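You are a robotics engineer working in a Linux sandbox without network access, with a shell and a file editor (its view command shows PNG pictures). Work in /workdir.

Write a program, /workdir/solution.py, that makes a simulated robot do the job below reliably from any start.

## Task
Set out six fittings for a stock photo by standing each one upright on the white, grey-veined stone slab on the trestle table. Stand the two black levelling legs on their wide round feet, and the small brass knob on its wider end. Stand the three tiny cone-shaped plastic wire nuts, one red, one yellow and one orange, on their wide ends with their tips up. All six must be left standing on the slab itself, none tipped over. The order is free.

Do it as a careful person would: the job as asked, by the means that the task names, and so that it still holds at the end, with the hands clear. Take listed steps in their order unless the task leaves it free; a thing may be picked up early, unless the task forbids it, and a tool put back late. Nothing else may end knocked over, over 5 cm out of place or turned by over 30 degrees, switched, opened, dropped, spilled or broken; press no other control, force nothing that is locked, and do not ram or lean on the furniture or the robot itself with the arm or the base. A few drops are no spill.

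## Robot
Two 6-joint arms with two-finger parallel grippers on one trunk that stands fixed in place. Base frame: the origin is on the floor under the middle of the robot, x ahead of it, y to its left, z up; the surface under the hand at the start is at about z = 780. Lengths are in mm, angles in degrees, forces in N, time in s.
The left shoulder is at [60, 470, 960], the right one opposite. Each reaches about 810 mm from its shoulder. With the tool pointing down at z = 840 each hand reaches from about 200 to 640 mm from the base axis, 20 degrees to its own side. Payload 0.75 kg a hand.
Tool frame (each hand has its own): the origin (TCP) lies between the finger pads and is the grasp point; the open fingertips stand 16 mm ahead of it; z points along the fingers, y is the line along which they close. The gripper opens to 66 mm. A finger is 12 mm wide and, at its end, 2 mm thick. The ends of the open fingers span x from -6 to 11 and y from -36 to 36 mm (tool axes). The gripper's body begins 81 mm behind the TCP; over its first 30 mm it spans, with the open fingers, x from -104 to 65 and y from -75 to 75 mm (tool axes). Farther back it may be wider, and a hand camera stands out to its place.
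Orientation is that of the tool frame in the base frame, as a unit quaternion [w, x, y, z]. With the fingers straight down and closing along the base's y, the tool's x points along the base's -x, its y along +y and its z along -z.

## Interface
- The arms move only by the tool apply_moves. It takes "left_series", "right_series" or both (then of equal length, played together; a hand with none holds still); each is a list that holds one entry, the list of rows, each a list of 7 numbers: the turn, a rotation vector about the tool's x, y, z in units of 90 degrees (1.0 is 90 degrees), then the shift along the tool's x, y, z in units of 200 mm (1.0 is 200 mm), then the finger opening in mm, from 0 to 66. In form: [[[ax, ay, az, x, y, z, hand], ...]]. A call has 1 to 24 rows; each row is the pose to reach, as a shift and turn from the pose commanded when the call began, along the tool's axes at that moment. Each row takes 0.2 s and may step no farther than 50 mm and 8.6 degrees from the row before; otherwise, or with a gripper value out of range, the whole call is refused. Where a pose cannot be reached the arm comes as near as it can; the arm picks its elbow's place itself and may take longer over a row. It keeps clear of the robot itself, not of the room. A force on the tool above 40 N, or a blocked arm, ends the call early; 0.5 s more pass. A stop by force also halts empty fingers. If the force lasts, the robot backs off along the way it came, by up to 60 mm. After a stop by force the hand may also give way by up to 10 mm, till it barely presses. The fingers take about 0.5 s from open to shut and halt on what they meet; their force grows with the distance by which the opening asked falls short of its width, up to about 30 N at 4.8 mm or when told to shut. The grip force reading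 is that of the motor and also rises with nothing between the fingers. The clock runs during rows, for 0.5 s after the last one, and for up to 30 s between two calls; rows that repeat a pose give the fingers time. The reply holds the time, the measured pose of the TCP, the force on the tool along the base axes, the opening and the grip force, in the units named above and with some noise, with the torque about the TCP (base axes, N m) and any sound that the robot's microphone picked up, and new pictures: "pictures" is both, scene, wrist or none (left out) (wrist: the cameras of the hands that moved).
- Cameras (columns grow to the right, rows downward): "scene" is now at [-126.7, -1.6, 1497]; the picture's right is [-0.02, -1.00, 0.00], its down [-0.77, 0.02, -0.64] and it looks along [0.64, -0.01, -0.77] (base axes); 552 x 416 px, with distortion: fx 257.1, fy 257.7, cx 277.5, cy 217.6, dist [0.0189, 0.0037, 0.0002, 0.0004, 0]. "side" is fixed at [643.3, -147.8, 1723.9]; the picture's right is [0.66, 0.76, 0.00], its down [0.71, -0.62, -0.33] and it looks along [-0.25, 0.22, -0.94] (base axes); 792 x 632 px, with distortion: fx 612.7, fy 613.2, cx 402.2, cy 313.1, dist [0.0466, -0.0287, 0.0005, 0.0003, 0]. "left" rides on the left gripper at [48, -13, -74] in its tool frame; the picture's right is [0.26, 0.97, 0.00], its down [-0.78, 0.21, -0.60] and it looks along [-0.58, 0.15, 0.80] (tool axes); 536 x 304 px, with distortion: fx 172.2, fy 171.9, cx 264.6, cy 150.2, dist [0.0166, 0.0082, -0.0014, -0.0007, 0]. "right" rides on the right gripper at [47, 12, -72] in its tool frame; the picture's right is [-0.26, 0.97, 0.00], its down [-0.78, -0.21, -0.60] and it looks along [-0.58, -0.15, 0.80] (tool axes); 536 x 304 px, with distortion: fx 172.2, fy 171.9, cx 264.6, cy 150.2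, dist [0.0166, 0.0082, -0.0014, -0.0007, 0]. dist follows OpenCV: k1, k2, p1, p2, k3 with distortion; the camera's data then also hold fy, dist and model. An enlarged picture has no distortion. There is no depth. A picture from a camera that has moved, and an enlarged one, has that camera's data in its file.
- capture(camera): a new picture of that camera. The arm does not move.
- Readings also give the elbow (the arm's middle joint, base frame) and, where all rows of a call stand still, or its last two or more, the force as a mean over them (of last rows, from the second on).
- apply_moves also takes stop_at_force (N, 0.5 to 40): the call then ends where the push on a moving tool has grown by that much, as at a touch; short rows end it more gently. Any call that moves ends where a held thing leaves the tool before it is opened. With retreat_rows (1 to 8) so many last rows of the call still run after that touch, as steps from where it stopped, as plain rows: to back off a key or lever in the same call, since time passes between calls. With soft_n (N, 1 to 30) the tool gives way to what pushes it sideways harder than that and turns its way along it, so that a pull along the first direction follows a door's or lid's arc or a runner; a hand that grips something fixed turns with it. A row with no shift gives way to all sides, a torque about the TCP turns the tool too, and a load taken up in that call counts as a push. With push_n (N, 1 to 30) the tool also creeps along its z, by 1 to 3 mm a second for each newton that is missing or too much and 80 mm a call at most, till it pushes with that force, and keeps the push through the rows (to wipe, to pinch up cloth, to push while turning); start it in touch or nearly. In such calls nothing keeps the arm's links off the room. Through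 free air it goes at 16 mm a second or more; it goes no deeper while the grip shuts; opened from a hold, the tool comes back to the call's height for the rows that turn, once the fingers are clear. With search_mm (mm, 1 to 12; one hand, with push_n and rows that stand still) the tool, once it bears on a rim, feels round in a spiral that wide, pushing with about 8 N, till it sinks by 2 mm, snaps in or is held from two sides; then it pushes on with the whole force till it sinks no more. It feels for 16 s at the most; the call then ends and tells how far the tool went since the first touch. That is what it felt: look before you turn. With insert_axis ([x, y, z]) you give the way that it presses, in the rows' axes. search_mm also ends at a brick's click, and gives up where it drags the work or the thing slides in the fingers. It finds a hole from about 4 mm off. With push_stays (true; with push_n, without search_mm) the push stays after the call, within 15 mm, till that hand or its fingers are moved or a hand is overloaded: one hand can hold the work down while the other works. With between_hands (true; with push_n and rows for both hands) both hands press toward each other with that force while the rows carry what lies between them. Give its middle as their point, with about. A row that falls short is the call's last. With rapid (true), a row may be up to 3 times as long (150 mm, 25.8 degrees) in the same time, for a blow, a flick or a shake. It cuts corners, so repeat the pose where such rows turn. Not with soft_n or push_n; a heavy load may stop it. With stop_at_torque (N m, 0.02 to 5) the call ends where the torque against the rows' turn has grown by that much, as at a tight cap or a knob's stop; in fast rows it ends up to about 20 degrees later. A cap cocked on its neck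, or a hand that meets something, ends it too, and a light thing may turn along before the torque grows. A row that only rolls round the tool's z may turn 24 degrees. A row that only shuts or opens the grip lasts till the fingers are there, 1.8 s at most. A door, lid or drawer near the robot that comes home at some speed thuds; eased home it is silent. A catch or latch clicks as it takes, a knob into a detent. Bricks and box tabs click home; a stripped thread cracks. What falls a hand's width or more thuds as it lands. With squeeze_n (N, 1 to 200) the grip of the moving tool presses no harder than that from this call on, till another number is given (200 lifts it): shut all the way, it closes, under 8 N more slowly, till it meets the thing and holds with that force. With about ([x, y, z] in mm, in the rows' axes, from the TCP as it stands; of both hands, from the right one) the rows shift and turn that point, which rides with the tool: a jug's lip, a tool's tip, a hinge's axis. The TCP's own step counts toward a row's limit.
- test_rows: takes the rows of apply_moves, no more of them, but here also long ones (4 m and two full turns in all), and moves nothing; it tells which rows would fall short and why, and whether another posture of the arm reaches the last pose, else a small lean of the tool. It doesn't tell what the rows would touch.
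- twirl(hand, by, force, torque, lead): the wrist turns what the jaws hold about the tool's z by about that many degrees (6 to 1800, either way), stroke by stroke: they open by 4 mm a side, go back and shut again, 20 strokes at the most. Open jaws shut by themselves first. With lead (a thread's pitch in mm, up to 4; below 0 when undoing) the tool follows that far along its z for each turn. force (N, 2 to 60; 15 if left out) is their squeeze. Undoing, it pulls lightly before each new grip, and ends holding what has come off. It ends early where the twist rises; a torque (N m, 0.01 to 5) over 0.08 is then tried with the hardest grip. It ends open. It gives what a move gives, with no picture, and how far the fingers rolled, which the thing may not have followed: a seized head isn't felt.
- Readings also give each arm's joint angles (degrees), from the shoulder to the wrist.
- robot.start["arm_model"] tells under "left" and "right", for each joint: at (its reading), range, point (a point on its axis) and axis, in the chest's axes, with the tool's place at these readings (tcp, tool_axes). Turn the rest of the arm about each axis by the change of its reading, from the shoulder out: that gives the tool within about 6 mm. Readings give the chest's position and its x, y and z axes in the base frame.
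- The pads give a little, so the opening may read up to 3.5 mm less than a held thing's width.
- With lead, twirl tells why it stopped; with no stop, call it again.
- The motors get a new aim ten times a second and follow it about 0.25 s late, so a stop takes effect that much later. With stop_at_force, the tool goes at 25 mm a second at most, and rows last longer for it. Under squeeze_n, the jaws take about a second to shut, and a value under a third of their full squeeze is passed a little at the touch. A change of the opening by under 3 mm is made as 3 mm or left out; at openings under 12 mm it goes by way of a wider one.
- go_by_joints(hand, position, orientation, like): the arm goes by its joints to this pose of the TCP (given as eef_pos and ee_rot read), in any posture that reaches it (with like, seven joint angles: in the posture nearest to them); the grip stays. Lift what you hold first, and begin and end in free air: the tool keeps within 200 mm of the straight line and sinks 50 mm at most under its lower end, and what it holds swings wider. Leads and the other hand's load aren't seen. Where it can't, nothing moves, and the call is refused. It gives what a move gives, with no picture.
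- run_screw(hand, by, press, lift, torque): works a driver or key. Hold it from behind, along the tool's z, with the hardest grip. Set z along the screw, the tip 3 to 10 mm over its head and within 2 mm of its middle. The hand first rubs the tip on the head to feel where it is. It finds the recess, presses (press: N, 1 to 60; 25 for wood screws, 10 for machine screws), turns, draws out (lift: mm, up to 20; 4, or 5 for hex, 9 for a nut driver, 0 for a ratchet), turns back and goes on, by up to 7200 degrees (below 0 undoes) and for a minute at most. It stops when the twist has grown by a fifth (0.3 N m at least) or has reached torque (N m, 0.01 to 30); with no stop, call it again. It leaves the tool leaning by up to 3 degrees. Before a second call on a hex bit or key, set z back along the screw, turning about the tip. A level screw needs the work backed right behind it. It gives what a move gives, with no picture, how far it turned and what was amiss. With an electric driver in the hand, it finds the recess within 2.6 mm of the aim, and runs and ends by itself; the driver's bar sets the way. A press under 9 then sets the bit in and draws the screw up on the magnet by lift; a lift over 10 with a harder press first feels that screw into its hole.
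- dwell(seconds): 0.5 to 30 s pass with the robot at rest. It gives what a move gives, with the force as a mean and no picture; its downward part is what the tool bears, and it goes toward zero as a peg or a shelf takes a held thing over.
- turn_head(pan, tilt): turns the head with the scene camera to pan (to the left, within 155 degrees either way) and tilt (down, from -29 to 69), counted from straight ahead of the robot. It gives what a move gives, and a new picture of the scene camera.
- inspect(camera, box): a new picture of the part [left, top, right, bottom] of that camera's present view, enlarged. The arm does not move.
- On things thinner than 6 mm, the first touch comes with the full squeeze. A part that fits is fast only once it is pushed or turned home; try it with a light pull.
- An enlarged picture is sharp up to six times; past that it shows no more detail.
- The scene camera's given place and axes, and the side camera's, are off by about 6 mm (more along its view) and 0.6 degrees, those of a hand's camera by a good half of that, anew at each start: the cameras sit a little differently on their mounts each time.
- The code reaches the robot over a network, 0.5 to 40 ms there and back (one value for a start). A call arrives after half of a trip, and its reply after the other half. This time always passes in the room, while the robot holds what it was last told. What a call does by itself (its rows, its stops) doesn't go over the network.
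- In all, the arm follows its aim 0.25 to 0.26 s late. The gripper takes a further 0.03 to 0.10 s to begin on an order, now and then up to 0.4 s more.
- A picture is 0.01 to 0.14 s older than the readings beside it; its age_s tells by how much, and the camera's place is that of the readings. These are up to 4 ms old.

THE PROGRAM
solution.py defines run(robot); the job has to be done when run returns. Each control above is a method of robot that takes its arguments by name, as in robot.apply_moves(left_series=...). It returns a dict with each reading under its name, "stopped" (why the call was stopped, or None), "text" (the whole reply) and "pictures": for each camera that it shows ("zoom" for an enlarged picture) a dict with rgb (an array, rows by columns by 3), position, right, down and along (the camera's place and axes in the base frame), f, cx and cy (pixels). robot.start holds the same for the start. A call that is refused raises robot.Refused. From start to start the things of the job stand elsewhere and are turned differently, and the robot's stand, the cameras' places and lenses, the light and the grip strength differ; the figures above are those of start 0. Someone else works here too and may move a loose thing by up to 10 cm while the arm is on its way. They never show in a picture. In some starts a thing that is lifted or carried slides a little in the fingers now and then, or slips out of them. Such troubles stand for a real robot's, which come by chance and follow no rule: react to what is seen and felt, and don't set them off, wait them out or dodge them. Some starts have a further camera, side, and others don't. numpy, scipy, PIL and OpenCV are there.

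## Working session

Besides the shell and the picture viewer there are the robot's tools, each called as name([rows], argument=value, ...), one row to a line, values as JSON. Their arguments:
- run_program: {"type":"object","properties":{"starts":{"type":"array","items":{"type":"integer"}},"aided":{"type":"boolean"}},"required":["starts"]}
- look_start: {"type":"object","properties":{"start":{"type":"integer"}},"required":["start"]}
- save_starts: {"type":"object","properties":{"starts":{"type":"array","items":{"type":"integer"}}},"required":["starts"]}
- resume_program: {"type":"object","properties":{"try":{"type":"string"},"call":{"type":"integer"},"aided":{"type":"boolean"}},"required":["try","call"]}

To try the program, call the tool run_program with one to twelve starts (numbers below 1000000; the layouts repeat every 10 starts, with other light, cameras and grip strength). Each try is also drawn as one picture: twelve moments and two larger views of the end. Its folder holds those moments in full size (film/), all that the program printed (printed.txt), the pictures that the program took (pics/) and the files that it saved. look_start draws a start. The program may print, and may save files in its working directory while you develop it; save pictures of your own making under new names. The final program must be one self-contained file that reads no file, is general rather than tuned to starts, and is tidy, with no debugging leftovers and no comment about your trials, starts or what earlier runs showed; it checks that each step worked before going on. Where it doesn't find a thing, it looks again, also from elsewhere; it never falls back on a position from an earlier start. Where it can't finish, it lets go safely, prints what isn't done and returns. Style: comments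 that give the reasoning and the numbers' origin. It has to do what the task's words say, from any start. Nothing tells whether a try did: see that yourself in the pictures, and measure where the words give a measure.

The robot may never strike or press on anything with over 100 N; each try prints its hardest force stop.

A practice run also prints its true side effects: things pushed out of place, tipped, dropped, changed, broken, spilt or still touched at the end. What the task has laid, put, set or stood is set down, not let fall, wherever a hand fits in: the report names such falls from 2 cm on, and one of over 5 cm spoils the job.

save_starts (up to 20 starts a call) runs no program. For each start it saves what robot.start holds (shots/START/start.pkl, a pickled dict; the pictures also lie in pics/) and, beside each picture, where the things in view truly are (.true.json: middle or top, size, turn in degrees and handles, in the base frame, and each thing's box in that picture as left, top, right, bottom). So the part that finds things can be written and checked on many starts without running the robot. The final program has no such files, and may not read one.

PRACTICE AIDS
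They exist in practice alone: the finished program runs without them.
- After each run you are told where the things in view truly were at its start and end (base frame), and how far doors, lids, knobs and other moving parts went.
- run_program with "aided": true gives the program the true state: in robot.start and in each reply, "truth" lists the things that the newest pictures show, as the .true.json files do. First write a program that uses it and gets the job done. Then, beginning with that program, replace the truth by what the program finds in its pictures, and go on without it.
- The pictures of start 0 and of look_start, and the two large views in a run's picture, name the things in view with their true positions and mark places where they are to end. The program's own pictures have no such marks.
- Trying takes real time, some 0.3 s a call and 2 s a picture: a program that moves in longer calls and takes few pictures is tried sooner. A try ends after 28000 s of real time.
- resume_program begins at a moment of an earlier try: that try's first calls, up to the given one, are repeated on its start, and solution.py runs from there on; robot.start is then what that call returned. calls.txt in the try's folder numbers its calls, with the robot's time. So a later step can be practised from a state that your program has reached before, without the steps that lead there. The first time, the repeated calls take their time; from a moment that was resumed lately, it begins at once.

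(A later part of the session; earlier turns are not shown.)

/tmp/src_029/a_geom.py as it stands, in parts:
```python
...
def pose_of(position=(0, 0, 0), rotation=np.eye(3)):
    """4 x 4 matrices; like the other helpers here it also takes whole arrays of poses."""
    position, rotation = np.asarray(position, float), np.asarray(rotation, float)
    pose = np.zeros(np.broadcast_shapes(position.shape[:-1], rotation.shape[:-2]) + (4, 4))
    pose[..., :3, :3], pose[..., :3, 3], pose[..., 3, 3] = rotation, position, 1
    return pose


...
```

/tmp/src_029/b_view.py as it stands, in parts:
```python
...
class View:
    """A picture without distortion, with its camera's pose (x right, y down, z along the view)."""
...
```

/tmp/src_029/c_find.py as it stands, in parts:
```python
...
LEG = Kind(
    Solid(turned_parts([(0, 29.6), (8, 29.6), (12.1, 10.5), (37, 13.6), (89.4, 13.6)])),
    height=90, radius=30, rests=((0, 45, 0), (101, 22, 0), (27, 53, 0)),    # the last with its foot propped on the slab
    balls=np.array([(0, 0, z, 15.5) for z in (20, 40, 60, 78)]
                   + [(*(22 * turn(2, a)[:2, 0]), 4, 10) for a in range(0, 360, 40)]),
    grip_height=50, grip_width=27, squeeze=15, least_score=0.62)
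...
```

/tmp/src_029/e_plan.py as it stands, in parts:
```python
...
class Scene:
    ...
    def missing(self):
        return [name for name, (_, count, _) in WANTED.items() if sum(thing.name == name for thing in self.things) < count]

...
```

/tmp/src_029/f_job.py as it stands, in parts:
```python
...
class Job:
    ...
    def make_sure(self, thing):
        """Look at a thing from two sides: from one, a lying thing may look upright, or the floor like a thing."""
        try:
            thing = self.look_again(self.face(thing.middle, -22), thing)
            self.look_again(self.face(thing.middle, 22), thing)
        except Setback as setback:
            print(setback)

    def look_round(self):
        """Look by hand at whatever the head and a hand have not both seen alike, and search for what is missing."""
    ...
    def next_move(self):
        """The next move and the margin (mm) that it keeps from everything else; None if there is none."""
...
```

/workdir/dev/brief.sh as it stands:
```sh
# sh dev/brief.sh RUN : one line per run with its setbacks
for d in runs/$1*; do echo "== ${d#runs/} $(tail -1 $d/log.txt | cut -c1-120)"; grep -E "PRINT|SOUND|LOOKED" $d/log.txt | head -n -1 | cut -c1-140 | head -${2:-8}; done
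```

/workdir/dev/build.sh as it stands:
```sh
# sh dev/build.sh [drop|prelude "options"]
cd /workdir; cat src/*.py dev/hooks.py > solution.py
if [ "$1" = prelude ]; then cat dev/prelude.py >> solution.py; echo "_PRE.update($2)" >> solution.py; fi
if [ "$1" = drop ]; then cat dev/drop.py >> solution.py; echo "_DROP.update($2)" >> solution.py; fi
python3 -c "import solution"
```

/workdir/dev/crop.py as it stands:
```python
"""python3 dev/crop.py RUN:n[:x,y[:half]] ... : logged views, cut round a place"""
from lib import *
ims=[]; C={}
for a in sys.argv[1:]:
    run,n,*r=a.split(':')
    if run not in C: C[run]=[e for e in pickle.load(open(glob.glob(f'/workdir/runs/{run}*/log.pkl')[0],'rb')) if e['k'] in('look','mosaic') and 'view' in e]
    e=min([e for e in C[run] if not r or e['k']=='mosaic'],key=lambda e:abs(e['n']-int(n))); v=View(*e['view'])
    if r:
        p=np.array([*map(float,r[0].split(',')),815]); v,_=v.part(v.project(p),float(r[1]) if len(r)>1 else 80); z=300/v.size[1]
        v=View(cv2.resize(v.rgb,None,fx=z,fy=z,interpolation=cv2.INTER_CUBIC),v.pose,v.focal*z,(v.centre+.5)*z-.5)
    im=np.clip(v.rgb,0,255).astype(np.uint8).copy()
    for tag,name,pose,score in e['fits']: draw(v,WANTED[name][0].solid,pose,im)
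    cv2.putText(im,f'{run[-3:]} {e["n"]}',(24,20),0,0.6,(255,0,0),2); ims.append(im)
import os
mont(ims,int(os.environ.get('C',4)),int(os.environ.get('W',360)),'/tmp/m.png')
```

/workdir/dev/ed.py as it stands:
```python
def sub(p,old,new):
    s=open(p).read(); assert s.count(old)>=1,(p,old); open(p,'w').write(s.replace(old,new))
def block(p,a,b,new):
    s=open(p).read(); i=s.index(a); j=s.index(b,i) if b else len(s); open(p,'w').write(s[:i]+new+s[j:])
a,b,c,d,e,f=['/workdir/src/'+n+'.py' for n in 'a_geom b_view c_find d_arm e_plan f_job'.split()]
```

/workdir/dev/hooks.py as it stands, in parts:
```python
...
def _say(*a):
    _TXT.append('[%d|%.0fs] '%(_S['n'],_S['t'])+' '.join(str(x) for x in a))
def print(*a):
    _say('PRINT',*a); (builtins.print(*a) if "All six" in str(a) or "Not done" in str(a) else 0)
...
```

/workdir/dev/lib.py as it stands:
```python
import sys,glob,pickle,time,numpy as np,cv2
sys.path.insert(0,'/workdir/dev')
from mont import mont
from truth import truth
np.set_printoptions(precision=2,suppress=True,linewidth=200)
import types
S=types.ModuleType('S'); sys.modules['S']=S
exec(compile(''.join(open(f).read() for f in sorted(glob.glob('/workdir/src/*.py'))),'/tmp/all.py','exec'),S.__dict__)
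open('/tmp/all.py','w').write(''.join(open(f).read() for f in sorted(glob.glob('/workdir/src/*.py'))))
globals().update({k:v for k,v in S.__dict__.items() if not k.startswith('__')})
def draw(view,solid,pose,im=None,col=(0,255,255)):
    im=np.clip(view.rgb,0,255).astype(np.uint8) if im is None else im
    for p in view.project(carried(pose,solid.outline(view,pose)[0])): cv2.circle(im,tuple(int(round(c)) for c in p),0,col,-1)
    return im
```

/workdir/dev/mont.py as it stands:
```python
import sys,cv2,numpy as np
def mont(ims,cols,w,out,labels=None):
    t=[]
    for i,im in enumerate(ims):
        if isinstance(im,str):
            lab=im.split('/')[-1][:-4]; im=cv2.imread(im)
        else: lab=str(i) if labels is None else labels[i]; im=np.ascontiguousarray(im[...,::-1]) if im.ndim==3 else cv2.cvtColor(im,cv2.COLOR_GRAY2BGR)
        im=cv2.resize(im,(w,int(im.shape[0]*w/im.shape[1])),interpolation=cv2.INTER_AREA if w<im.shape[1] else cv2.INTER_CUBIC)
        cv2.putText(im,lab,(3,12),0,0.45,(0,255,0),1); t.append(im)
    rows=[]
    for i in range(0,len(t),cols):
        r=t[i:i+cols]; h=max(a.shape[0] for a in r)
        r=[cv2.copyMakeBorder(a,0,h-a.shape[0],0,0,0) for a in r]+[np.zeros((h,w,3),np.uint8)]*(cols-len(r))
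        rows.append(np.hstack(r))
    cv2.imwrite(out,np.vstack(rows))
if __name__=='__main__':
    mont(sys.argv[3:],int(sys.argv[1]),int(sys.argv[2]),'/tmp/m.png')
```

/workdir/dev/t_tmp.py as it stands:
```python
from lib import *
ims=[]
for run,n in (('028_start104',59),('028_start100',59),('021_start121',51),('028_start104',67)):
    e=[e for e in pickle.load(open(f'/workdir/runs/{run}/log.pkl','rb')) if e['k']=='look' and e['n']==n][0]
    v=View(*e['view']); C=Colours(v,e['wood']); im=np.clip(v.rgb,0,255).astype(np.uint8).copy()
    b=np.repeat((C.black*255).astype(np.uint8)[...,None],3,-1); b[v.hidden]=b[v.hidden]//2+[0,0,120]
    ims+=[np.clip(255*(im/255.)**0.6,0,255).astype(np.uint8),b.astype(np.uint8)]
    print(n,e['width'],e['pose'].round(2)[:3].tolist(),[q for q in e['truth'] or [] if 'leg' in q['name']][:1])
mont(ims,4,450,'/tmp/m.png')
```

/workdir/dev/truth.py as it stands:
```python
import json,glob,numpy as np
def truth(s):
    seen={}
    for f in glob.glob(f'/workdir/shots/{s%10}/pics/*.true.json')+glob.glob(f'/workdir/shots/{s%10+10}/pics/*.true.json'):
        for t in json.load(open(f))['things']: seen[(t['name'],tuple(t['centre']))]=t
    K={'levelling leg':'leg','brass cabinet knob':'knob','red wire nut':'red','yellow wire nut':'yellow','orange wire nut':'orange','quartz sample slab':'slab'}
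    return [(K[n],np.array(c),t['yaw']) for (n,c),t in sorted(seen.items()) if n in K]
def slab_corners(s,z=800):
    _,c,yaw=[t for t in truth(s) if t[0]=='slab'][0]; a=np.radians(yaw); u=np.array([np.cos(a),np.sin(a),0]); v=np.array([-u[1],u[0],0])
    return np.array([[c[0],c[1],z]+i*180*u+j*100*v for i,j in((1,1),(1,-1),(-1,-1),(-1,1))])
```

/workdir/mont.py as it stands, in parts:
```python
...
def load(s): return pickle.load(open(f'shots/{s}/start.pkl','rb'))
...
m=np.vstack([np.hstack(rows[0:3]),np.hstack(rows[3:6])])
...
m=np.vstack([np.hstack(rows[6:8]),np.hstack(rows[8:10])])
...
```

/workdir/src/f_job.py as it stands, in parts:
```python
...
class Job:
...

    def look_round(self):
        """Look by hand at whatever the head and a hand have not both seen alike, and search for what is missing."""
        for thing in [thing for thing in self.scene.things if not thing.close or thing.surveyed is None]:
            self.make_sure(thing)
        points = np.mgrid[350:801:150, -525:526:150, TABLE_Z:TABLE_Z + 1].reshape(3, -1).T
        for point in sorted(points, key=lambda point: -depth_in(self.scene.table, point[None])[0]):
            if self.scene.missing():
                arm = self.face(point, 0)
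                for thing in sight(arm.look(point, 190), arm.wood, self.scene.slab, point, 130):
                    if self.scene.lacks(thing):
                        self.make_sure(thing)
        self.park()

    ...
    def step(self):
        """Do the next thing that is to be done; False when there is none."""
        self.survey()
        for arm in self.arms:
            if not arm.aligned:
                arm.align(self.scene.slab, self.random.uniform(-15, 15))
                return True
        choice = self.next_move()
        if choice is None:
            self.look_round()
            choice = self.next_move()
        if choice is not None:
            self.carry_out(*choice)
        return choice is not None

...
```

```bash
cd /workdir/dev && C=2 W=700 python3 crop.py 029_start131:307:550,50:170 029_start131:310 029_start131:316 029_start131:327; grep -E "SURVEY|MOVE" ../runs/029_start131/log.txt | cut -c1-200
```

```text
[13|5s] SURVEY slab [565.0, 49.0] ora(371,-190)0.95 lev(357,310)0.92 lev(328,14)0.92 yel(327,-126)0.90 bra(424,-66)0.89 red(405,60)0.89
[25|14s] SURVEY slab [565.0, 49.0] ora(371,-190)0.95 lev(328,14)0.92 lev(357,310)0.92 yel(327,-126)0.90 red(405,60)0.90 bra(424,-67)0.89
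[37|23s] SURVEY slab [565.0, 49.0] ora(371,-190)0.94 lev(357,310)0.92 lev(328,14)0.92 yel(327,-126)0.90 bra(424,-66)0.90 red(405,60)0.90
[40|35s] MOVE levelling leg left lean 16/16 from [360.0, 311.0] to [558.0, 126.0, 800.0] q [26.0, 4.0, 133.0, -1.0, 26.0, -3.0] [34.0, 46.0, 57.0, -2.0, 60.0, -1.0] way 2
[89|80s] SURVEY slab [565.0, 49.0] lev*(557,131)0.94 ora(371,-190)0.93 lev(328,14)0.92 yel(327,-126)0.90 red(405,60)0.90 bra(424,-67)0.89
[92|88s] MOVE levelling leg left lean 24/24 from [329.0, 14.0] to [523.0, 34.0, 800.0] q [58.0, 28.0, 97.0, -1.0, 31.0, -2.0] [42.0, 47.0, 57.0, -2.0, 51.0, -1.0] way 2
[136|129s] SURVEY slab [565.0, 49.0] ora(371,-190)0.94 yel(327,-126)0.90 red(405,60)0.90 bra(423,-67)0.90 lev*(522,38)0.68
[139|138s] MOVE yellow wire nut right lean 16/16 from [330.0, -125.0] to [516.0, -78.0, 800.0] q [52.0, 26.0, 110.0, -2.0, 28.0, -0.0] [41.0, 51.0, 57.0, -2.0, 56.0, -0.0] way 2
[179|177s] SURVEY slab [565.0, 49.0] ora(371,-190)0.95 red(405,60)0.90 bra(424,-66)0.89 yel*(515,-83)0.85 lev*(522,38)0.68
[185|188s] MOVE red wire nut left lean 8/8 from [406.0, 60.0] to [505.0, 193.0, 800.0] q [52.0, 45.0, 71.0, -12.0, 61.0, 76.0] [30.0, 39.0, 79.0, 1.0, 54.0, -24.0] way 2
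[222|224s] SURVEY slab [565.0, 49.0] ora(371,-190)0.94 red*(503,193)0.93 bra(424,-67)0.89 yel-LYING101(521,-83)0.92 lev*(522,38)0.68
[225|232s] MOVE orange wire nut right lean 38/38 from [373.0, -190.0] to [609.0, -80.0, 800.0] q [26.0, 38.0, 95.0, 39.0, 65.0, -130.0] [36.0, 55.0, 57.0, -2.0, 30.0, -0.0] way 2
[266|274s] SURVEY slab [565.0, 49.0] red*(503,193)0.93 bra(424,-66)0.90 ora*(609,-83)0.90 yel*(515,-83)0.84 lev*(522,38)0.68
[272|286s] MOVE brass knob right lean 24/24 from [424.0, -66.0] to [506.0, -27.0, 800.0] q [52.0, 37.0, 86.0, -18.0, 35.0, 34.0] [45.0, 52.0, 55.0, -2.0, 49.0, -1.0] way 2
[307|318s] SURVEY slab [565.0, 49.0] red*(503,193)0.93 ora*(609,-83)0.89 bra*(505,-30)0.86 yel*(515,-83)0.85 lev*(522,38)0.68
```

View /tmp/m.png

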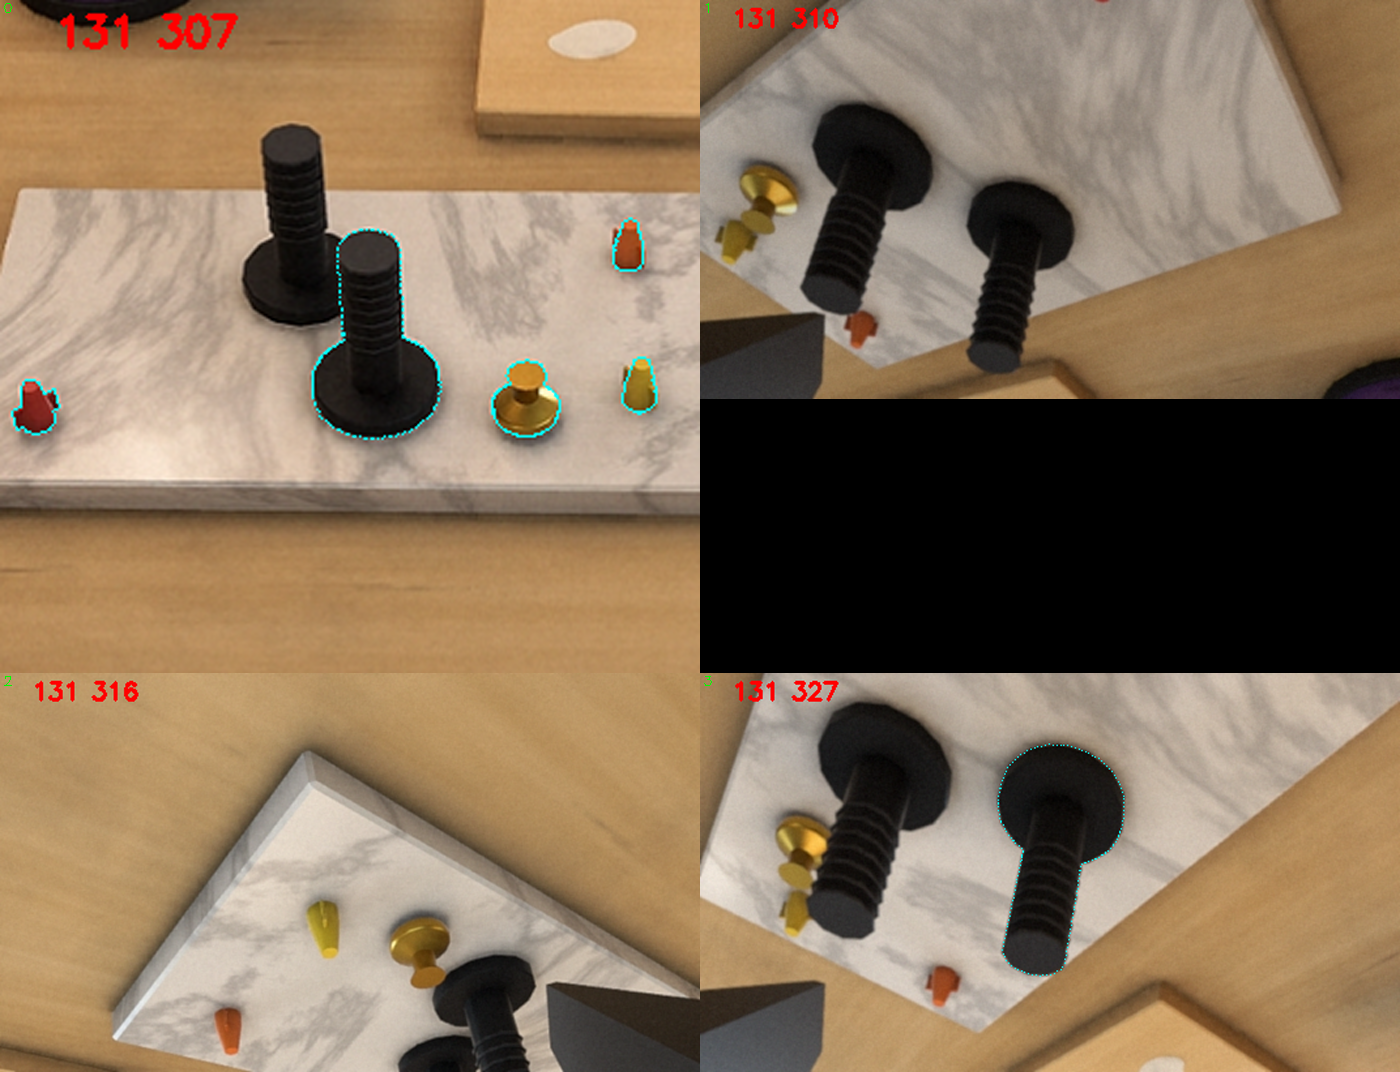

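```bash
cd /workdir && awk -F'[[|]' '$2>=89 && $2<=136' runs/029_start131/log.txt | cut -c1-170; cd dev; C=4 W=400 python3 crop.py 029_start131:92 029_start131:94 029_start131:98 029_start131:101 029_start131:103 029_start131:105 029_start131:107 029_start131:109 029_start131:111 029_start131:113 029_start131:122 029_start131:128
```

```text
[89|80s] SURVEY slab [565.0, 49.0] lev*(557,131)0.94 ora(371,-190)0.93 lev(328,14)0.92 yel(327,-126)0.90 red(405,60)0.90 bra(424,-67)0.89
[91|88s]   fingers 51 -> 50.8 0.0
[92|88s]   again lev raw [-1.4, -0.2, -3.5] [-0.2, -0.4, -3.1] 0.93 tilt 0.2 head -166 
[92|88s] MOVE levelling leg left lean 24/24 from [329.0, 14.0] to [523.0, 34.0, 800.0] q [58.0, 28.0, 97.0, -1.0, 31.0, -2.0] [42.0, 47.0, 57.0, -2.0, 51.0, -1.0] way 2
[94|92s]   follow [-0.7, -0.1, 0.3] 0.94 miss [1.6, 0.2, 50.9] z 777.3 wing -30
[96|94s]   follow [-0.1, 0.1, 0.2] 0.94 miss [-0.2, 0.0, 16.7] z 778.2 wing -29
[98|96s]   follow [-0.2, -0.1, 0.2] 0.92 miss [-0.1, -1.4, 0.8] z 778.5 wing -29
[99|99s]   fingers 0 -> 24.5 12.6
[101|102s]   hold w 24.5 0.91 grip [-0.8, 0.6, 1.2] tilt 1.2 low 814.1 F [-4.0, 5.9, -4.8] 
[103|104s]   hold w 24.5 0.91 grip [-0.9, 0.7, 1.2] tilt 1.3 low 817.1 F [-3.0, 2.9, -3.2] 
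[105|106s]   hold w 24.5 0.91 grip [-0.7, 0.8, 1.3] tilt 1.0 low 817.3 F [1.7, -1.6, -0.3] 
[107|108s]   hold w 24.5 0.89 grip [-0.8, 0.5, 1.3] tilt 0.9 low 817.9 F [1.7, -1.2, -0.4] 
[109|110s]   hold w 24.5 0.86 grip [-1.1, 0.7, 1.5] tilt 1.4 low 816.2 F [-8.4, 10.0, -4.1] 
[111|112s]   hold w 24.5 0.86 grip [-1.0, 0.7, 1.2] tilt 1.3 low 817.9 F [4.1, -3.9, -0.6] 
[120|119s]   touch True z 863.8
[121|119s]   hold w 24.5 0.84 grip [-1.1, 0.4, 1.2] tilt 1.1 low 799.4 F [0.2, -0.3, -1.6] 
[123|121s]   fingers 30 -> 29.4 0.1
[124|122s]   fingers 51 -> 51.4 0.1
[127|127s]   again lev raw [0.3, 0.0, 0.1] [0.3, 0.0, 0.1] 0.96 tilt 0.2 head -138 
[136|129s] SURVEY slab [565.0, 49.0] ora(371,-190)0.94 yel(327,-126)0.90 red(405,60)0.90 bra(423,-67)0.90 lev*(522,38)0.68
```

View /tmp/m.png

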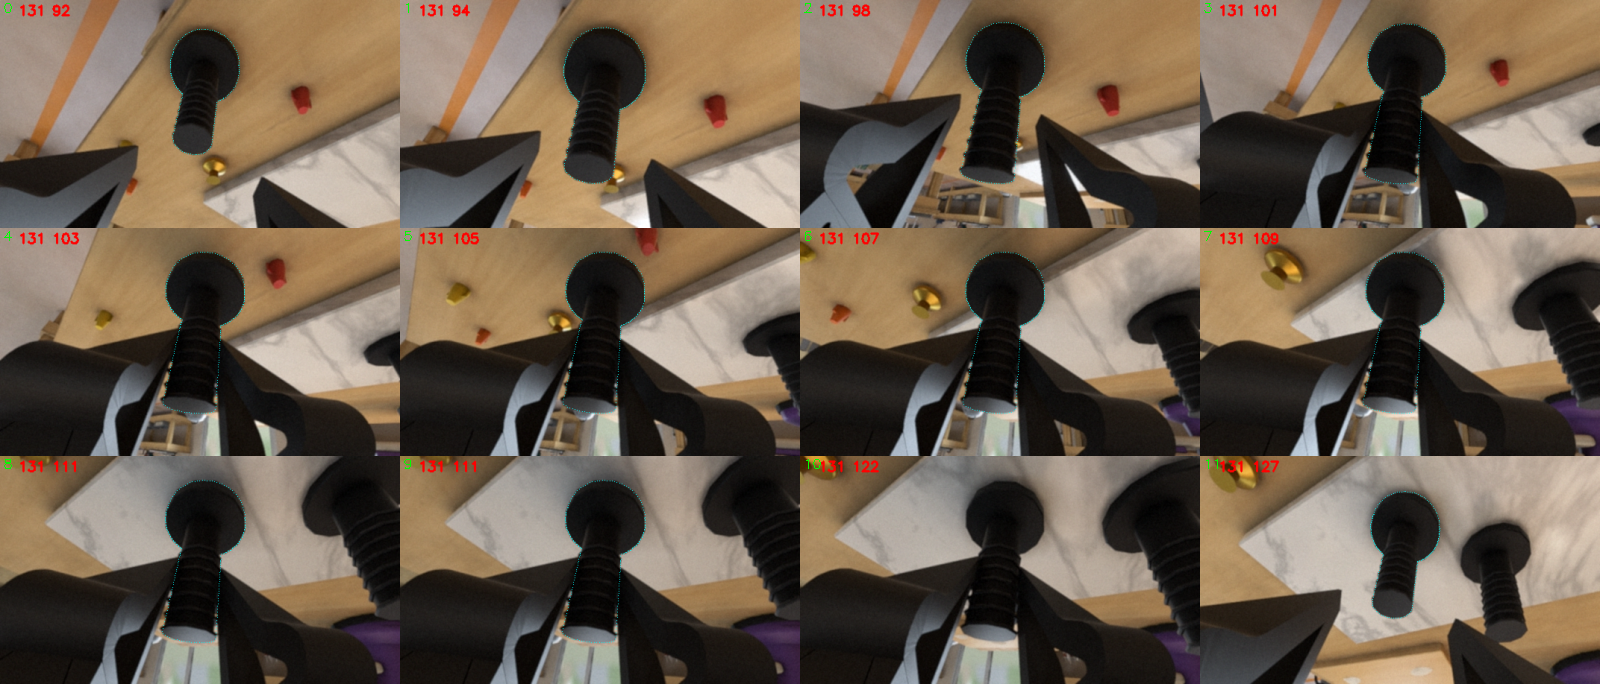

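```bash
cd /workdir/dev && cat > /tmp/t.py <<'E'
from lib import *
L=[e for e in pickle.load(open('/workdir/runs/029_start131/log.pkl','rb')) if e['k']=='look']
ims=[]
for n in (105,107,109,111,121,127):
    e=min(L,key=lambda e:abs(e['n']-n)); v=View(*e['view'])
    im=draw(v,LEG.solid,pose_of((557,131,800)))
    draw(v,LEG.solid,pose_of((594,76,800)),im,(255,0,0)); cv2.putText(im,str(e['n']),(24,20),0,0.6,(255,0,0),2); ims.append(im)
mont(ims,3,530,'/tmp/m.png')
E
PYTHONPATH=. python3 /tmp/t.py
```

```text
Traceback (most recent call last):
  File "/tmp/t.py", line 1, in <module>
    from lib import *
  File "/workdir/dev/lib.py", line 1, in <module>
    import sys,glob,pickle,time,numpy as np,cv2
ModuleNotFoundError: No module named 'cv2'
```

View /tmp/m.png

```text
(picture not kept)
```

```bash
cd /workdir/dev && echo $PYTHONPATH && cp /tmp/t.py t_tmp.py && python3 t_tmp.py
```

```text
(no output)
```

View /tmp/m.png

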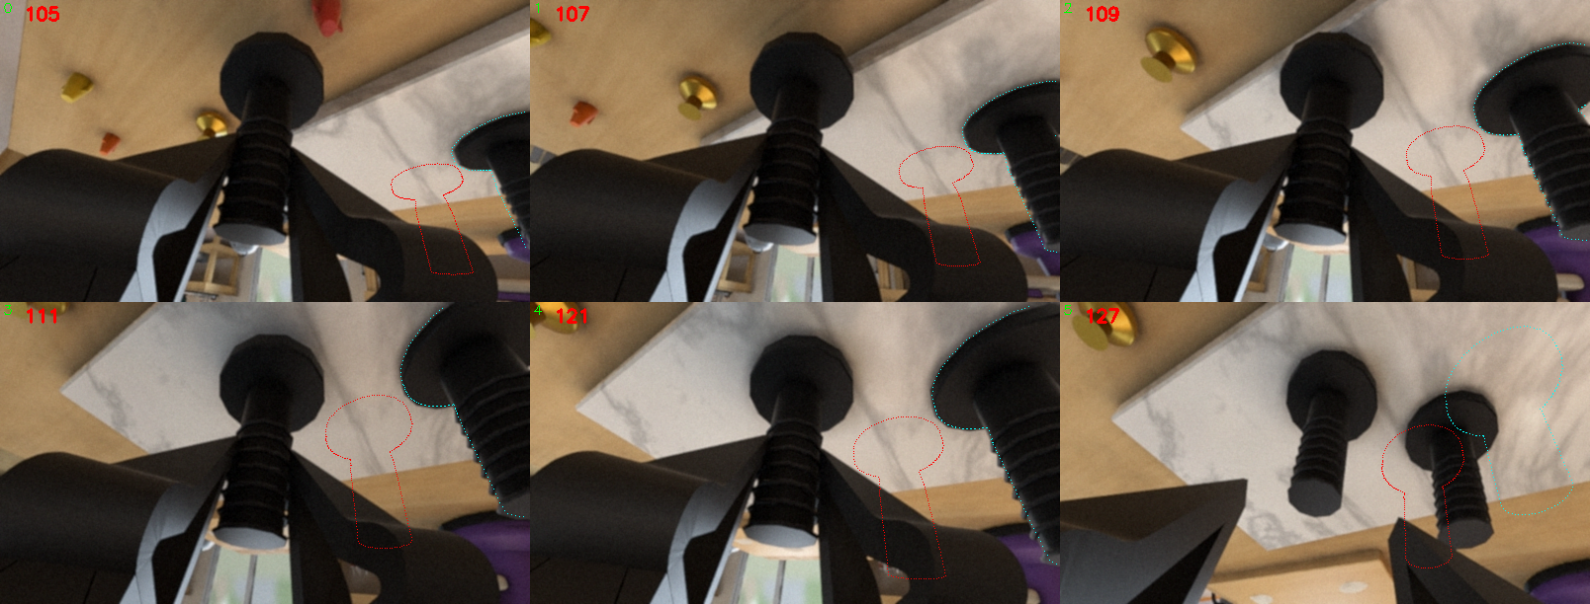

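```bash
cd /workdir && cat > dev/t_moved.py <<'E'
import re,glob,sys,numpy as np
tot=few=0
for f in sorted(sum((glob.glob(f'/workdir/runs/{a}*/log.txt') for a in sys.argv[1:]),[])):
    prev=None; tgt=None; notes=[]
    for l in open(f):
        if 'MOVE' in l:
            m=re.search(r'MOVE (\w+).* from \[(.*?), (.*?)\]',l); tgt=(m[1][:3],float(m[2]),float(m[3]))
        if 'PRINT' in l: notes.append(l.split('PRINT')[1].strip()[:45])
        if 'SURVEY' in l:
            T=[(m[1],float(m[2]),float(m[3])) for m in re.finditer(r' ([a-z]{3})[^ (]*\((-?\d+),(-?\d+)\)',l)]
            tot+=1
            if len(T)<6: few+=1; print('  FEW',f.split('/')[-2],l.split()[0],len(T))
            if prev:
                for p in prev:
                    if not any(q[0]==p[0] and np.hypot(q[1]-p[1],q[2]-p[2])<18 for q in T):
                        mine=tgt and tgt[0]==p[0] and np.hypot(tgt[1]-p[1],tgt[2]-p[2])<40
                        if not mine: print('OTHER',f.split('/')[-2],l.split()[0],p,[q for q in T if q[0]==p[0]],'target',tgt,notes)
            prev=T; tgt=None; notes=[]
print(tot,few)
E
python3 dev/t_moved.py 018 021 024 029
```

```text
OTHER 018_start100 [130|131s] ('lev', 419.0, 269.0) [('lev', 414.0, 321.0), ('lev', 628.0, 198.0)] target None ['the levelling leg is not where it was']
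  FEW 018_start104 [13|5s] 5
  FEW 018_start104 [25|15s] 5
  FEW 018_start104 [37|25s] 5
OTHER 018_start106 [162|165s] ('lev', 608.0, 161.0) [('lev', 676.0, 142.0), ('lev', 591.0, 52.0)] target ('lev', 417.0, 350.0) []
  FEW 021_start124 [13|5s] 5
  FEW 021_start124 [25|11s] 5
  FEW 021_start124 [37|18s] 5
  FEW 021_start124 [77|59s] 5
  FEW 021_start124 [117|97s] 5
  FEW 029_start131 [136|129s] 5
OTHER 029_start131 [136|129s] ('lev', 557.0, 131.0) [('lev', 522.0, 38.0)] target ('lev', 329.0, 14.0) []
  FEW 029_start131 [179|177s] 5
  FEW 029_start131 [222|224s] 5
  FEW 029_start131 [266|274s] 5
  FEW 029_start131 [307|318s] 5
  FEW 029_start134 [13|5s] 5
  FEW 029_start134 [25|14s] 5
  FEW 029_start134 [37|22s] 5
  FEW 029_start134 [87|73s] 5
329 17
```

```bash
cd /workdir && rm dev/t_tmp.py && PYTHONPATH=dev python3 - <<'E'
from ed import *
sub(f,'''    def look_round(self):
        """Look by hand at whatever the head and a hand have not both seen alike, and search for what is missing."""
        for thing in [thing for thing in self.scene.things if not thing.close or thing.surveyed is None]:
            self.make_sure(thing)
''','''    def look_round(self, doubtful):
        """Look at the doubtful things with the hand cameras, and search the table with them for what is missing."""
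        for thing in doubtful:
            self.make_sure(thing)
''')
sub(f,'''        choice = self.next_move()
        if choice is None:
            self.look_round()
            choice = self.next_move()
''','''        # What the head does not see may have been moved, and could be in the way anywhere.
        self.look_round([thing for thing in self.scene.things if not thing.close and thing.surveyed is None])
        choice = self.next_move()
        if choice is None:
            # A thing counts as done, or as out of reach, only if a hand camera has seen it so too.
            self.look_round([thing for thing in self.scene.things if not thing.close or thing.surveyed is None])
            choice = self.next_move()
''')
E
grep -n -B1 -A5 "look_round" dev/hooks.py
```

```text
50-_wrap(_G,'anchored',lambda r,a,t:_S.update(raw=t.middle,rawt=t))
51:_wrap(Job,'look_round',lambda r,j:_say('LOOKED ROUND',[t.name[:3] for t in j.scene.things]))
52-def _fo(t,arm,old):
53-    _fit('follow',t); h=np.linalg.inv(arm.pose)
54-    _say('  follow',_r(t.middle-old.middle),'%.2f'%t.score,'miss',_r(carried(h,t.grip_point[None])[0]-PINCH),'z %.1f'%t.pose[2,3],'wing %d'%wrapped(heading_of(t.pose[:3,0])-heading_of(arm.pose[:3,1]),180))
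55-_wrap(_G,'follow',_fo)
56-def _ch(t,load):
```

```bash
cd /workdir && PYTHONPATH=dev python3 - <<'E'
from ed import *
sub('/workdir/dev/hooks.py',"lambda r,j:_say('LOOKED ROUND',[t.name[:3] for t in j.scene.things])","lambda r,j,d:(d or len(j.scene.things)<6) and _say('LOOKED ROUND',[t.name[:3] for t in d],[t.name[:3] for t in j.scene.things])")
E
sh dev/build.sh; cat src/*.py > /tmp/final.py; awk '{ if (length($0)>120) print FILENAME": "FNR": "length($0) }' /tmp/final.py; python3 -m pyflakes /tmp/final.py 2>&1 | head; python3 - <<'E'
import ast,re
s=open('/tmp/final.py').read(); t=ast.parse(s)
names=set()
for n in ast.walk(t):
    if isinstance(n,(ast.FunctionDef,ast.ClassDef)): names.add(n.name)
    if isinstance(n,ast.Name) and isinstance(n.ctx,ast.Store): names.add(n.id)
    if isinstance(n,ast.Attribute) and isinstance(n.ctx,ast.Store): names.add(n.attr)
    if isinstance(n,ast.alias): names.add(n.asname or n.name)
    if isinstance(n,ast.arg): names.add(n.arg)
print([n for n in names if len(re.findall(r'\b'+re.escape(n)+r'\b',s))<2])
E
```

```text
/tmp/final.py: 72: 129
/tmp/final.py: 454: 121
/tmp/final.py: 455: 122
/tmp/final.py: 466: 125
/tmp/final.py: 500: 124
/tmp/final.py: 527: 124
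/tmp/final.py: 601: 133
/tmp/final.py: 744: 121
/tmp/final.py: 939: 123
/tmp/final.py: 964: 121
/tmp/final.py: 996: 121
/tmp/final.py: 1046: 124
/tmp/final.py: 1063: 124
/tmp/final.py: 1127: 126
/tmp/final.py: 1146: 128
/tmp/final.py: 1186: 124
/tmp/final.py: 1218: 122
/tmp/final.py: 1260: 124
python3.13: No module named pyflakes
['run']
```

run_program(starts=[134,124,131,144])

```text
start 134: the program ran to its end; ended at 373 s after 346 calls; force stops 0; side effects: none; picture: runs/030_start134/film.png
truly, at the start (base frame, mm): levelling leg middle [419.0, 132.0, 825.0], turned -33.0 degrees; quartz sample slab middle [659.0, 84.0, 790.0], turned -93.0 degrees; levelling leg middle [504.0, 330.0, 825.0], turned 114.0 degrees; brass cabinet knob middle [589.0, -171.0, 794.0], turned 78.0 degrees; red wire nut middle [488.0, 143.0, 792.0], turned -61.0 degrees; yellow wire nut middle [386.0, -124.0, 792.0], turned -54.0 degrees; orange wire nut middle [409.0, -17.0, 792.0], turned -171.0 degrees
truly, at the end (base frame, mm): levelling leg middle [616.0, 56.0, 845.0], turned 65.0 degrees; quartz sample slab middle [659.0, 84.0, 790.0], turned -93.0 degrees; levelling leg middle [624.0, 161.0, 845.0], turned 101.0 degrees; brass cabinet knob middle [595.0, -8.0, 814.0], turned 151.0 degrees; red wire nut middle [668.0, 227.0, 812.0], turned -44.0 degrees; yellow wire nut middle [588.0, -55.0, 812.0], turned -143.0 degrees; orange wire nut middle [605.0, 228.0, 812.0], turned 157.0 degrees; magazine slide middle [440.0, 619.0, 816.0], slid to 0.0 (shut 0.0, open 125.0); magazine catch middle [374.0, 631.0, 816.0], turned to -0.0 degrees (shut 0.0, open 90.0); nailer magazine middle [460.0, 619.0, 795.0], slid to -0.0 (shut 0.0, open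 0.0); air hose coupler middle [398.0, 750.0, 854.0], turned -90.0 degrees; air coupler lock sleeve middle [398.0, 750.0, 853.0], turned to 0.0 degrees (shut 0.0, open 60.0); nailer trigger middle [516.0, 710.0, 809.0], slid to -0.0 (shut 0.0, open 6.0); brad nailer middle [489.0, 688.0, 808.0], turned -90.0 degrees
truly, parts that move: magazine slide slides from 0 (shut) to 125 (open) mm: 0 at the start, 0 to 0 on the way, 0 at the end; magazine catch turns from 0 (shut) to 90 (open) degrees: -0 at the start, -0 to -0 on the way, -0 at the end; nailer magazine slides from 0 (shut) to 0 (open) mm: -0 at the start, -0 to -0 on the way, -0 at the end; air coupler lock sleeve turns from 0 (shut) to 60 (open) degrees: 0 at the start, 0 to 0 on the way, 0 at the end; nailer trigger slides from 0 (shut) to 6 (open) mm: -0 at the start, -0 to -0 on the way, -0 at the end; safety nose slides from 0 (shut) to 6 (open) mm: -0 at the start, -0 to -0 on the way, -0 at the end; orbit sander battery latch turns from 0 (shut) to 22 (open) degrees: 0 at the start, 0 to 0 on the way, 0 at the end; orbit sander switch turns from -25 (shut) to 25 (open) degrees: -25 at the start, -25 to -25 on the way, -25 at the end
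All six fittings stand on the slab.

start 124: the program ran to its end; ended at 344 s after 334 calls; force stops 0; side effects: none; picture: runs/030_start124/film.png
truly, at the start (base frame, mm): levelling leg middle [419.0, 132.0, 825.0], turned -33.0 degrees; quartz sample slab middle [659.0, 84.0, 790.0], turned -93.0 degrees; levelling leg middle [504.0, 330.0, 825.0], turned 114.0 degrees; brass cabinet knob middle [589.0, -171.0, 794.0], turned 78.0 degrees; red wire nut middle [488.0, 143.0, 792.0], turned -61.0 degrees; yellow wire nut middle [386.0, -124.0, 792.0], turned -54.0 degrees; orange wire nut middle [409.0, -17.0, 792.0], turned -171.0 degrees
truly, at the end (base frame, mm): levelling leg middle [621.0, 196.0, 845.0], turned -19.0 degrees; quartz sample slab middle [659.0, 84.0, 790.0], turned -93.0 degrees; levelling leg middle [614.0, 26.0, 845.0], turned -176.0 degrees; brass cabinet knob middle [658.0, -55.0, 814.0], turned 145.0 degrees; red wire nut middle [590.0, 246.0, 812.0], turned -24.0 degrees; yellow wire nut middle [589.0, -57.0, 812.0], turned -141.0 degrees; orange wire nut middle [613.0, 110.0, 812.0], turned 168.0 degrees; magazine slide middle [440.0, 619.0, 816.0], slid to 0.0 (shut 0.0, open 125.0); magazine catch middle [374.0, 631.0, 816.0], turned to -0.0 degrees (shut 0.0, open 90.0); nailer magazine middle [460.0, 619.0, 795.0], slid to -0.0 (shut 0.0, open 0.0); air hose coupler middle [398.0, 750.0, 854.0], turned -90.0 degrees; air coupler lock sleeve middle [398.0, 750.0, 853.0], turned to 0.0 degrees (shut 0.0, open 60.0); safety nose middle [569.0, 586.0, 810.0], slid to -0.0 (shut 0.0, open 6.0); nailer trigger middle [516.0, 710.0, 809.0], slid to -0.0 (shut 0.0, open 6.0); brad nailer middle [489.0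, 688.0, 808.0], turned -90.0 degrees
truly, parts that move: magazine slide slides from 0 (shut) to 125 (open) mm: 0 at the start, 0 to 0 on the way, 0 at the end; magazine catch turns from 0 (shut) to 90 (open) degrees: -0 at the start, -0 to -0 on the way, -0 at the end; nailer magazine slides from 0 (shut) to 0 (open) mm: -0 at the start, -0 to -0 on the way, -0 at the end; air coupler lock sleeve turns from 0 (shut) to 60 (open) degrees: 0 at the start, 0 to 0 on the way, 0 at the end; safety nose slides from 0 (shut) to 6 (open) mm: -0 at the start, -0 to -0 on the way, -0 at the end; nailer trigger slides from 0 (shut) to 6 (open) mm: -0 at the start, -0 to -0 on the way, -0 at the end; orbit sander battery latch turns from 0 (shut) to 22 (open) degrees: 0 at the start, 0 to 0 on the way, 0 at the end; orbit sander switch turns from -25 (shut) to 25 (open) degrees: -25 at the start, -25 to -25 on the way, -25 at the end
All six fittings stand on the slab.

start 131: the program ran to its end; ended at 329 s after 312 calls; force stops 0; side effects: none; picture: runs/030_start131/film.png
truly, at the start (base frame, mm): levelling leg middle [341.0, 26.0, 825.0], turned -173.0 degrees; quartz sample slab middle [577.0, 62.0, 790.0], turned 89.0 degrees; levelling leg middle [369.0, 323.0, 825.0], turned 177.0 degrees; brass cabinet knob middle [436.0, -55.0, 794.0], turned 159.0 degrees; red wire nut middle [418.0, 73.0, 792.0], turned 20.0 degrees; yellow wire nut middle [340.0, -115.0, 792.0], turned -130.0 degrees; orange wire nut middle [384.0, -179.0, 792.0], turned -46.0 degrees; magazine slide middle [390.0, 519.0, 816.0], slid to 0.0 (shut 0.0, open 125.0); strip of brads middle [419.0, 520.0, 810.0], turned 90.0 degrees; safety nose middle [519.0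, 486.0, 810.0], slid to -0.0 (shut 0.0, open 6.0); magazine catch middle [324.0, 531.0, 816.0], turned to -0.0 degrees (shut 0.0, open 90.0); spare strip of brads middle [634.0, 350.0, 782.0], turned -180.0 degrees; nailer magazine middle [410.0, 519.0, 795.0], slid to -0.0 (shut 0.0, open 0.0)
truly, at the end (base frame, mm): levelling leg middle [551.0, 65.0, 845.0], turned -160.0 degrees; quartz sample slab middle [577.0, 62.0, 790.0], turned 89.0 degrees; levelling leg middle [587.0, 175.0, 845.0], turned 173.0 degrees; brass cabinet knob middle [519.0, -17.0, 814.0], turned -173.0 degrees; red wire nut middle [516.0, 132.0, 812.0], turned -39.0 degrees; yellow wire nut middle [526.0, -71.0, 812.0], turned -140.0 degrees; orange wire nut middle [623.0, -73.0, 812.0], turned -142.0 degrees; air hose coupler middle [348.0, 650.0, 854.0], turned -90.0 degrees; air coupler lock sleeve middle [348.0, 650.0, 853.0], turned to 0.0 degrees (shut 0.0, open 60.0); magazine slide middle [390.0, 519.0, 816.0], slid to 0.0 (shut 0.0, open 125.0); strip of brads middle [419.0, 520.0, 810.0], turned 90.0 degrees; magazine catch middle [324.0, 531.0, 816.0], turned to -0.0 degrees (shut 0.0, open 90.0); nailer trigger middle [466.0, 610.0, 809.0], slid to -0.0 (shut 0.0, open 6.0); nailer magazine middle [410.0, 519.0, 795.0], slid to -0.0 (shut 0.0, open 0.0); brad nailer middle [439.0, 588.0, 808.0], turned -90.0 degrees; safety nose middle [519.0, 486.0, 810.0], slid to -0.0 (shut 0.0, open 6.0)
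truly, parts that move: magazine slide slides from 0 (shut) to 125 (open) mm: 0 at the start, 0 to 0 on the way, 0 at the end; safety nose slides from 0 (shut) to 6 (open) mm: -0 at the start, -0 to -0 on the way, -0 at the end; magazine catch turns from 0 (shut) to 90 (open) degrees: -0 at the start, -0 to -0 on the way, -0 at the end; nailer magazine slides from 0 (shut) to 0 (open) mm: -0 at the start, -0 to -0 on the way, -0 at the end; air coupler lock sleeve turns from 0 (shut) to 60 (open) degrees: 0 at the start, 0 to 0 on the way, 0 at the end; nailer trigger slides from 0 (shut) to 6 (open) mm: -0 at the start, -0 to -0 on the way, -0 at the end; orbit sander battery latch turns from 0 (shut) to 22 (open) degrees: 0 at the start, 0 to 0 on the way, 0 at the end; orbit sander switch turns from -25 (shut) to 25 (open) degrees: -25 at the start, -25 to -25 on the way, -25 at the end
All six fittings stand on the slab.

start 144: the program ran to its end; ended at 365 s after 335 calls; force stops 0; side effects: none; picture: runs/030_start144/film.png
truly, at the start (base frame, mm): levelling leg middle [419.0, 132.0, 825.0], turned -33.0 degrees; quartz sample slab middle [659.0, 84.0, 790.0], turned -93.0 degrees; levelling leg middle [504.0, 330.0, 825.0], turned 114.0 degrees; brass cabinet knob middle [589.0, -171.0, 794.0], turned 78.0 degrees; red wire nut middle [488.0, 143.0, 792.0], turned -61.0 degrees; yellow wire nut middle [386.0, -124.0, 792.0], turned -54.0 degrees; orange wire nut middle [409.0, -17.0, 792.0], turned -171.0 degrees
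truly, at the end (base frame, mm): levelling leg middle [615.0, 55.0, 845.0], turned 65.0 degrees; quartz sample slab middle [659.0, 84.0, 790.0], turned -93.0 degrees; levelling leg middle [619.0, 164.0, 845.0], turned 102.0 degrees; brass cabinet knob middle [598.0, -6.0, 814.0], turned 151.0 degrees; red wire nut middle [593.0, 247.0, 812.0], turned -23.0 degrees; yellow wire nut middle [656.0, 229.0, 812.0], turned -36.0 degrees; orange wire nut middle [588.0, -56.0, 812.0], turned -144.0 degrees; magazine slide middle [440.0, 619.0, 816.0], slid to 0.0 (shut 0.0, open 125.0); magazine catch middle [374.0, 631.0, 816.0], turned to -0.0 degrees (shut 0.0, open 90.0); nailer magazine middle [460.0, 619.0, 795.0], slid to -0.0 (shut 0.0, open 0.0); air hose coupler middle [398.0, 750.0, 854.0], turned -90.0 degrees; air coupler lock sleeve middle [398.0, 750.0, 853.0], turned to 0.0 degrees (shut 0.0, open 60.0); safety nose middle [569.0, 586.0, 810.0], slid to -0.0 (shut 0.0, open 6.0); nailer trigger middle [516.0, 710.0, 809.0], slid to -0.0 (shut 0.0, open 6.0); brad nailer middle [489.0, 688.0, 808.0], turned -90.0 degrees
truly, parts that move: magazine slide slides from 0 (shut) to 125 (open) mm: 0 at the start, 0 to 0 on the way, 0 at the end; magazine catch turns from 0 (shut) to 90 (open) degrees: -0 at the start, -0 to -0 on the way, -0 at the end; nailer magazine slides from 0 (shut) to 0 (open) mm: -0 at the start, -0 to -0 on the way, -0 at the end; air coupler lock sleeve turns from 0 (shut) to 60 (open) degrees: 0 at the start, 0 to 0 on the way, 0 at the end; safety nose slides from 0 (shut) to 6 (open) mm: -0 at the start, -0 to -0 on the way, -0 at the end; nailer trigger slides from 0 (shut) to 6 (open) mm: -0 at the start, -0 to -0 on the way, -0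 at the end; orbit sander battery latch turns from 0 (shut) to 22 (open) degrees: 0 at the start, 0 to 0 on the way, 0 at the end; orbit sander switch turns from -25 (shut) to 25 (open) degrees: -25 at the start, -25 to -25 on the way, -25 at the end
All six fittings stand on the slab.
```

```bash
cd /workdir && sh dev/brief.sh 030; awk -F'[[|]' '$2>=36 && $2<=56' runs/030_start134/log.txt | cut -c1-190; for n in 72 454 455 466 500 527 601 744 939 964 996 1046 1063 1127 1146 1186 1218 1260; do sed -n ${n}p /tmp/final.py; done
```

```text
== 030_start124 [334|344s] PRINT All six fittings stand on the slab.
== 030_start131 [312|328s] PRINT All six fittings stand on the slab.
[134|132s] PRINT the levelling leg is no longer before the fingers
== 030_start134 [346|372s] PRINT All six fittings stand on the slab.
[100|98s] LOOKED ROUND ['red'] ['lev', 'ora', 'yel', 'lev', 'bra', 'red']
[154|163s] LOOKED ROUND ['red'] ['lev', 'yel', 'ora', 'lev', 'bra', 'red']
== 030_start144 [335|364s] PRINT All six fittings stand on the slab.
[103|104s] LOOKED ROUND ['red'] ['lev', 'ora', 'yel', 'lev', 'bra', 'red']
[37|20s] SURVEY slab [657.0, 83.0] ora(405,-16)0.97 yel(381,-122)0.94 lev(416,132)0.91 lev(502,329)0.90 bra(585,-171)0.89
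[43|31s]   again red raw [-2.6, 5.3, 0.6] [-2.6, 5.3, 0.6] 0.97 tilt 0.1 head 27 
[45|34s]   again red raw [2.6, -5.3, 1.0] [2.6, -5.3, 1.0] 0.97 tilt 0.2 head -3 
[48|42s]   fingers 51 -> 51.0 0.0
[49|42s]   again lev raw [-0.8, -0.2, 1.1] [-0.6, 0.0, 0.9] 0.95 tilt 0.3 head -159 
[49|42s] MOVE levelling leg left lean 24/24 from [502.0, 330.0] to [620.0, 162.0, 800.0] q [18.0, 19.0, 112.0, -1.0, 25.0, -1.0] [29.0, 48.0, 55.0, -1.0, 53.0, -1.0] way 2
[51|46s]   follow [-0.3, -0.1, 0.1] 0.95 miss [0.2, -1.1, 49.8] z 780.6 wing -74
[53|48s]   follow [-0.0, -0.3, 0.1] 0.94 miss [0.1, -0.5, 16.0] z 780.5 wing -74
[55|50s]   follow [0.4, -0.1, 0.0] 0.78 miss [0.0, -0.7, -0.5] z 780.5 wing -74
[56|53s]   fingers 0 -> 25.5 13.6
    return pose_of(start[:3, 3] + shares * (end - start)[:3, 3], Rotation.from_rotvec(shares * spin).as_matrix() @ start[:3, :3])
        within, around = (cv2.boxFilter(view.sample(wood, points), -1, size, normalize=False) for size in (inner, outer))
        score = cv2.boxFilter(view.sample(stone, points), -1, top) * (around - within) / (np.prod(outer) - np.prod(inner))
    return fit_outline(view, ramp(colours.warmth, 0.05, -0.35), SLAB, guess, guess[:3, 3], spread, [32, 24, 16, 10, 6, 4, 3])
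        patch = np.maximum(patch, 0.4 * colours.glare * (weights > 0))    # a highlight speaks neither for it nor against it
    """An upright nut turned to where its wings' edges show; wings that point at the camera leave no mark on the outline."""
    for thing in sorted((thing for name in WANTED for thing in candidates(view, wood, colours, name, slab, near, radius)), key=rank):
        trouble = self.order(self.robot.apply_moves, commands[-1], **{self.side + "_series": [rows.tolist()]}, **options)
        return [name for name, (_, count, _) in WANTED.items() if sum(thing.name == name for thing in self.things) < count]
        return np.concatenate([placed_balls(other.pose, other.kind.balls) for other in self.things if other is not thing]
                apart = np.linalg.norm(shadow(thing.kind, spots)[:, :, None] - shadow(other.kind, other.middle), axis=-1)
        room = scene.room(way_in(poses), hand_balls(arm, opening_for(thing.kind)), thing, 4, thing.ground == SLAB_Z).min(-1)
        return [] if stand else [(np.arange(0, 360, 10), lean, lean - np.sign(lean) * 67, 0) for lean in (-36, -22, 31, 45)]
        if scene.room(way_in(place), balls, thing, 4, spot[2] == SLAB_Z).min() < margin or arm.slack(way_in(place)).min() < 0:
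        move = best_move(scene, arms, thing, spot[None], margin, stand=random.random() < 0.3, veers=[random.uniform(-100, 100)])
        wishes = wishes + [(thing, random.choice(scene.slab_spots(thing.kind)), random.uniform(0, 0.015)) for thing in rest]
        things = [replace(thing, surveyed=thing.middle) for thing in sight(view, self.wood, slab, WORK_AREA.mean(0), 625)]
    seen = min(sight(view, arm.wood, scene.slab, thing.middle, thing.kind.height / 2 + 50, thing), key=astray, default=None)
```

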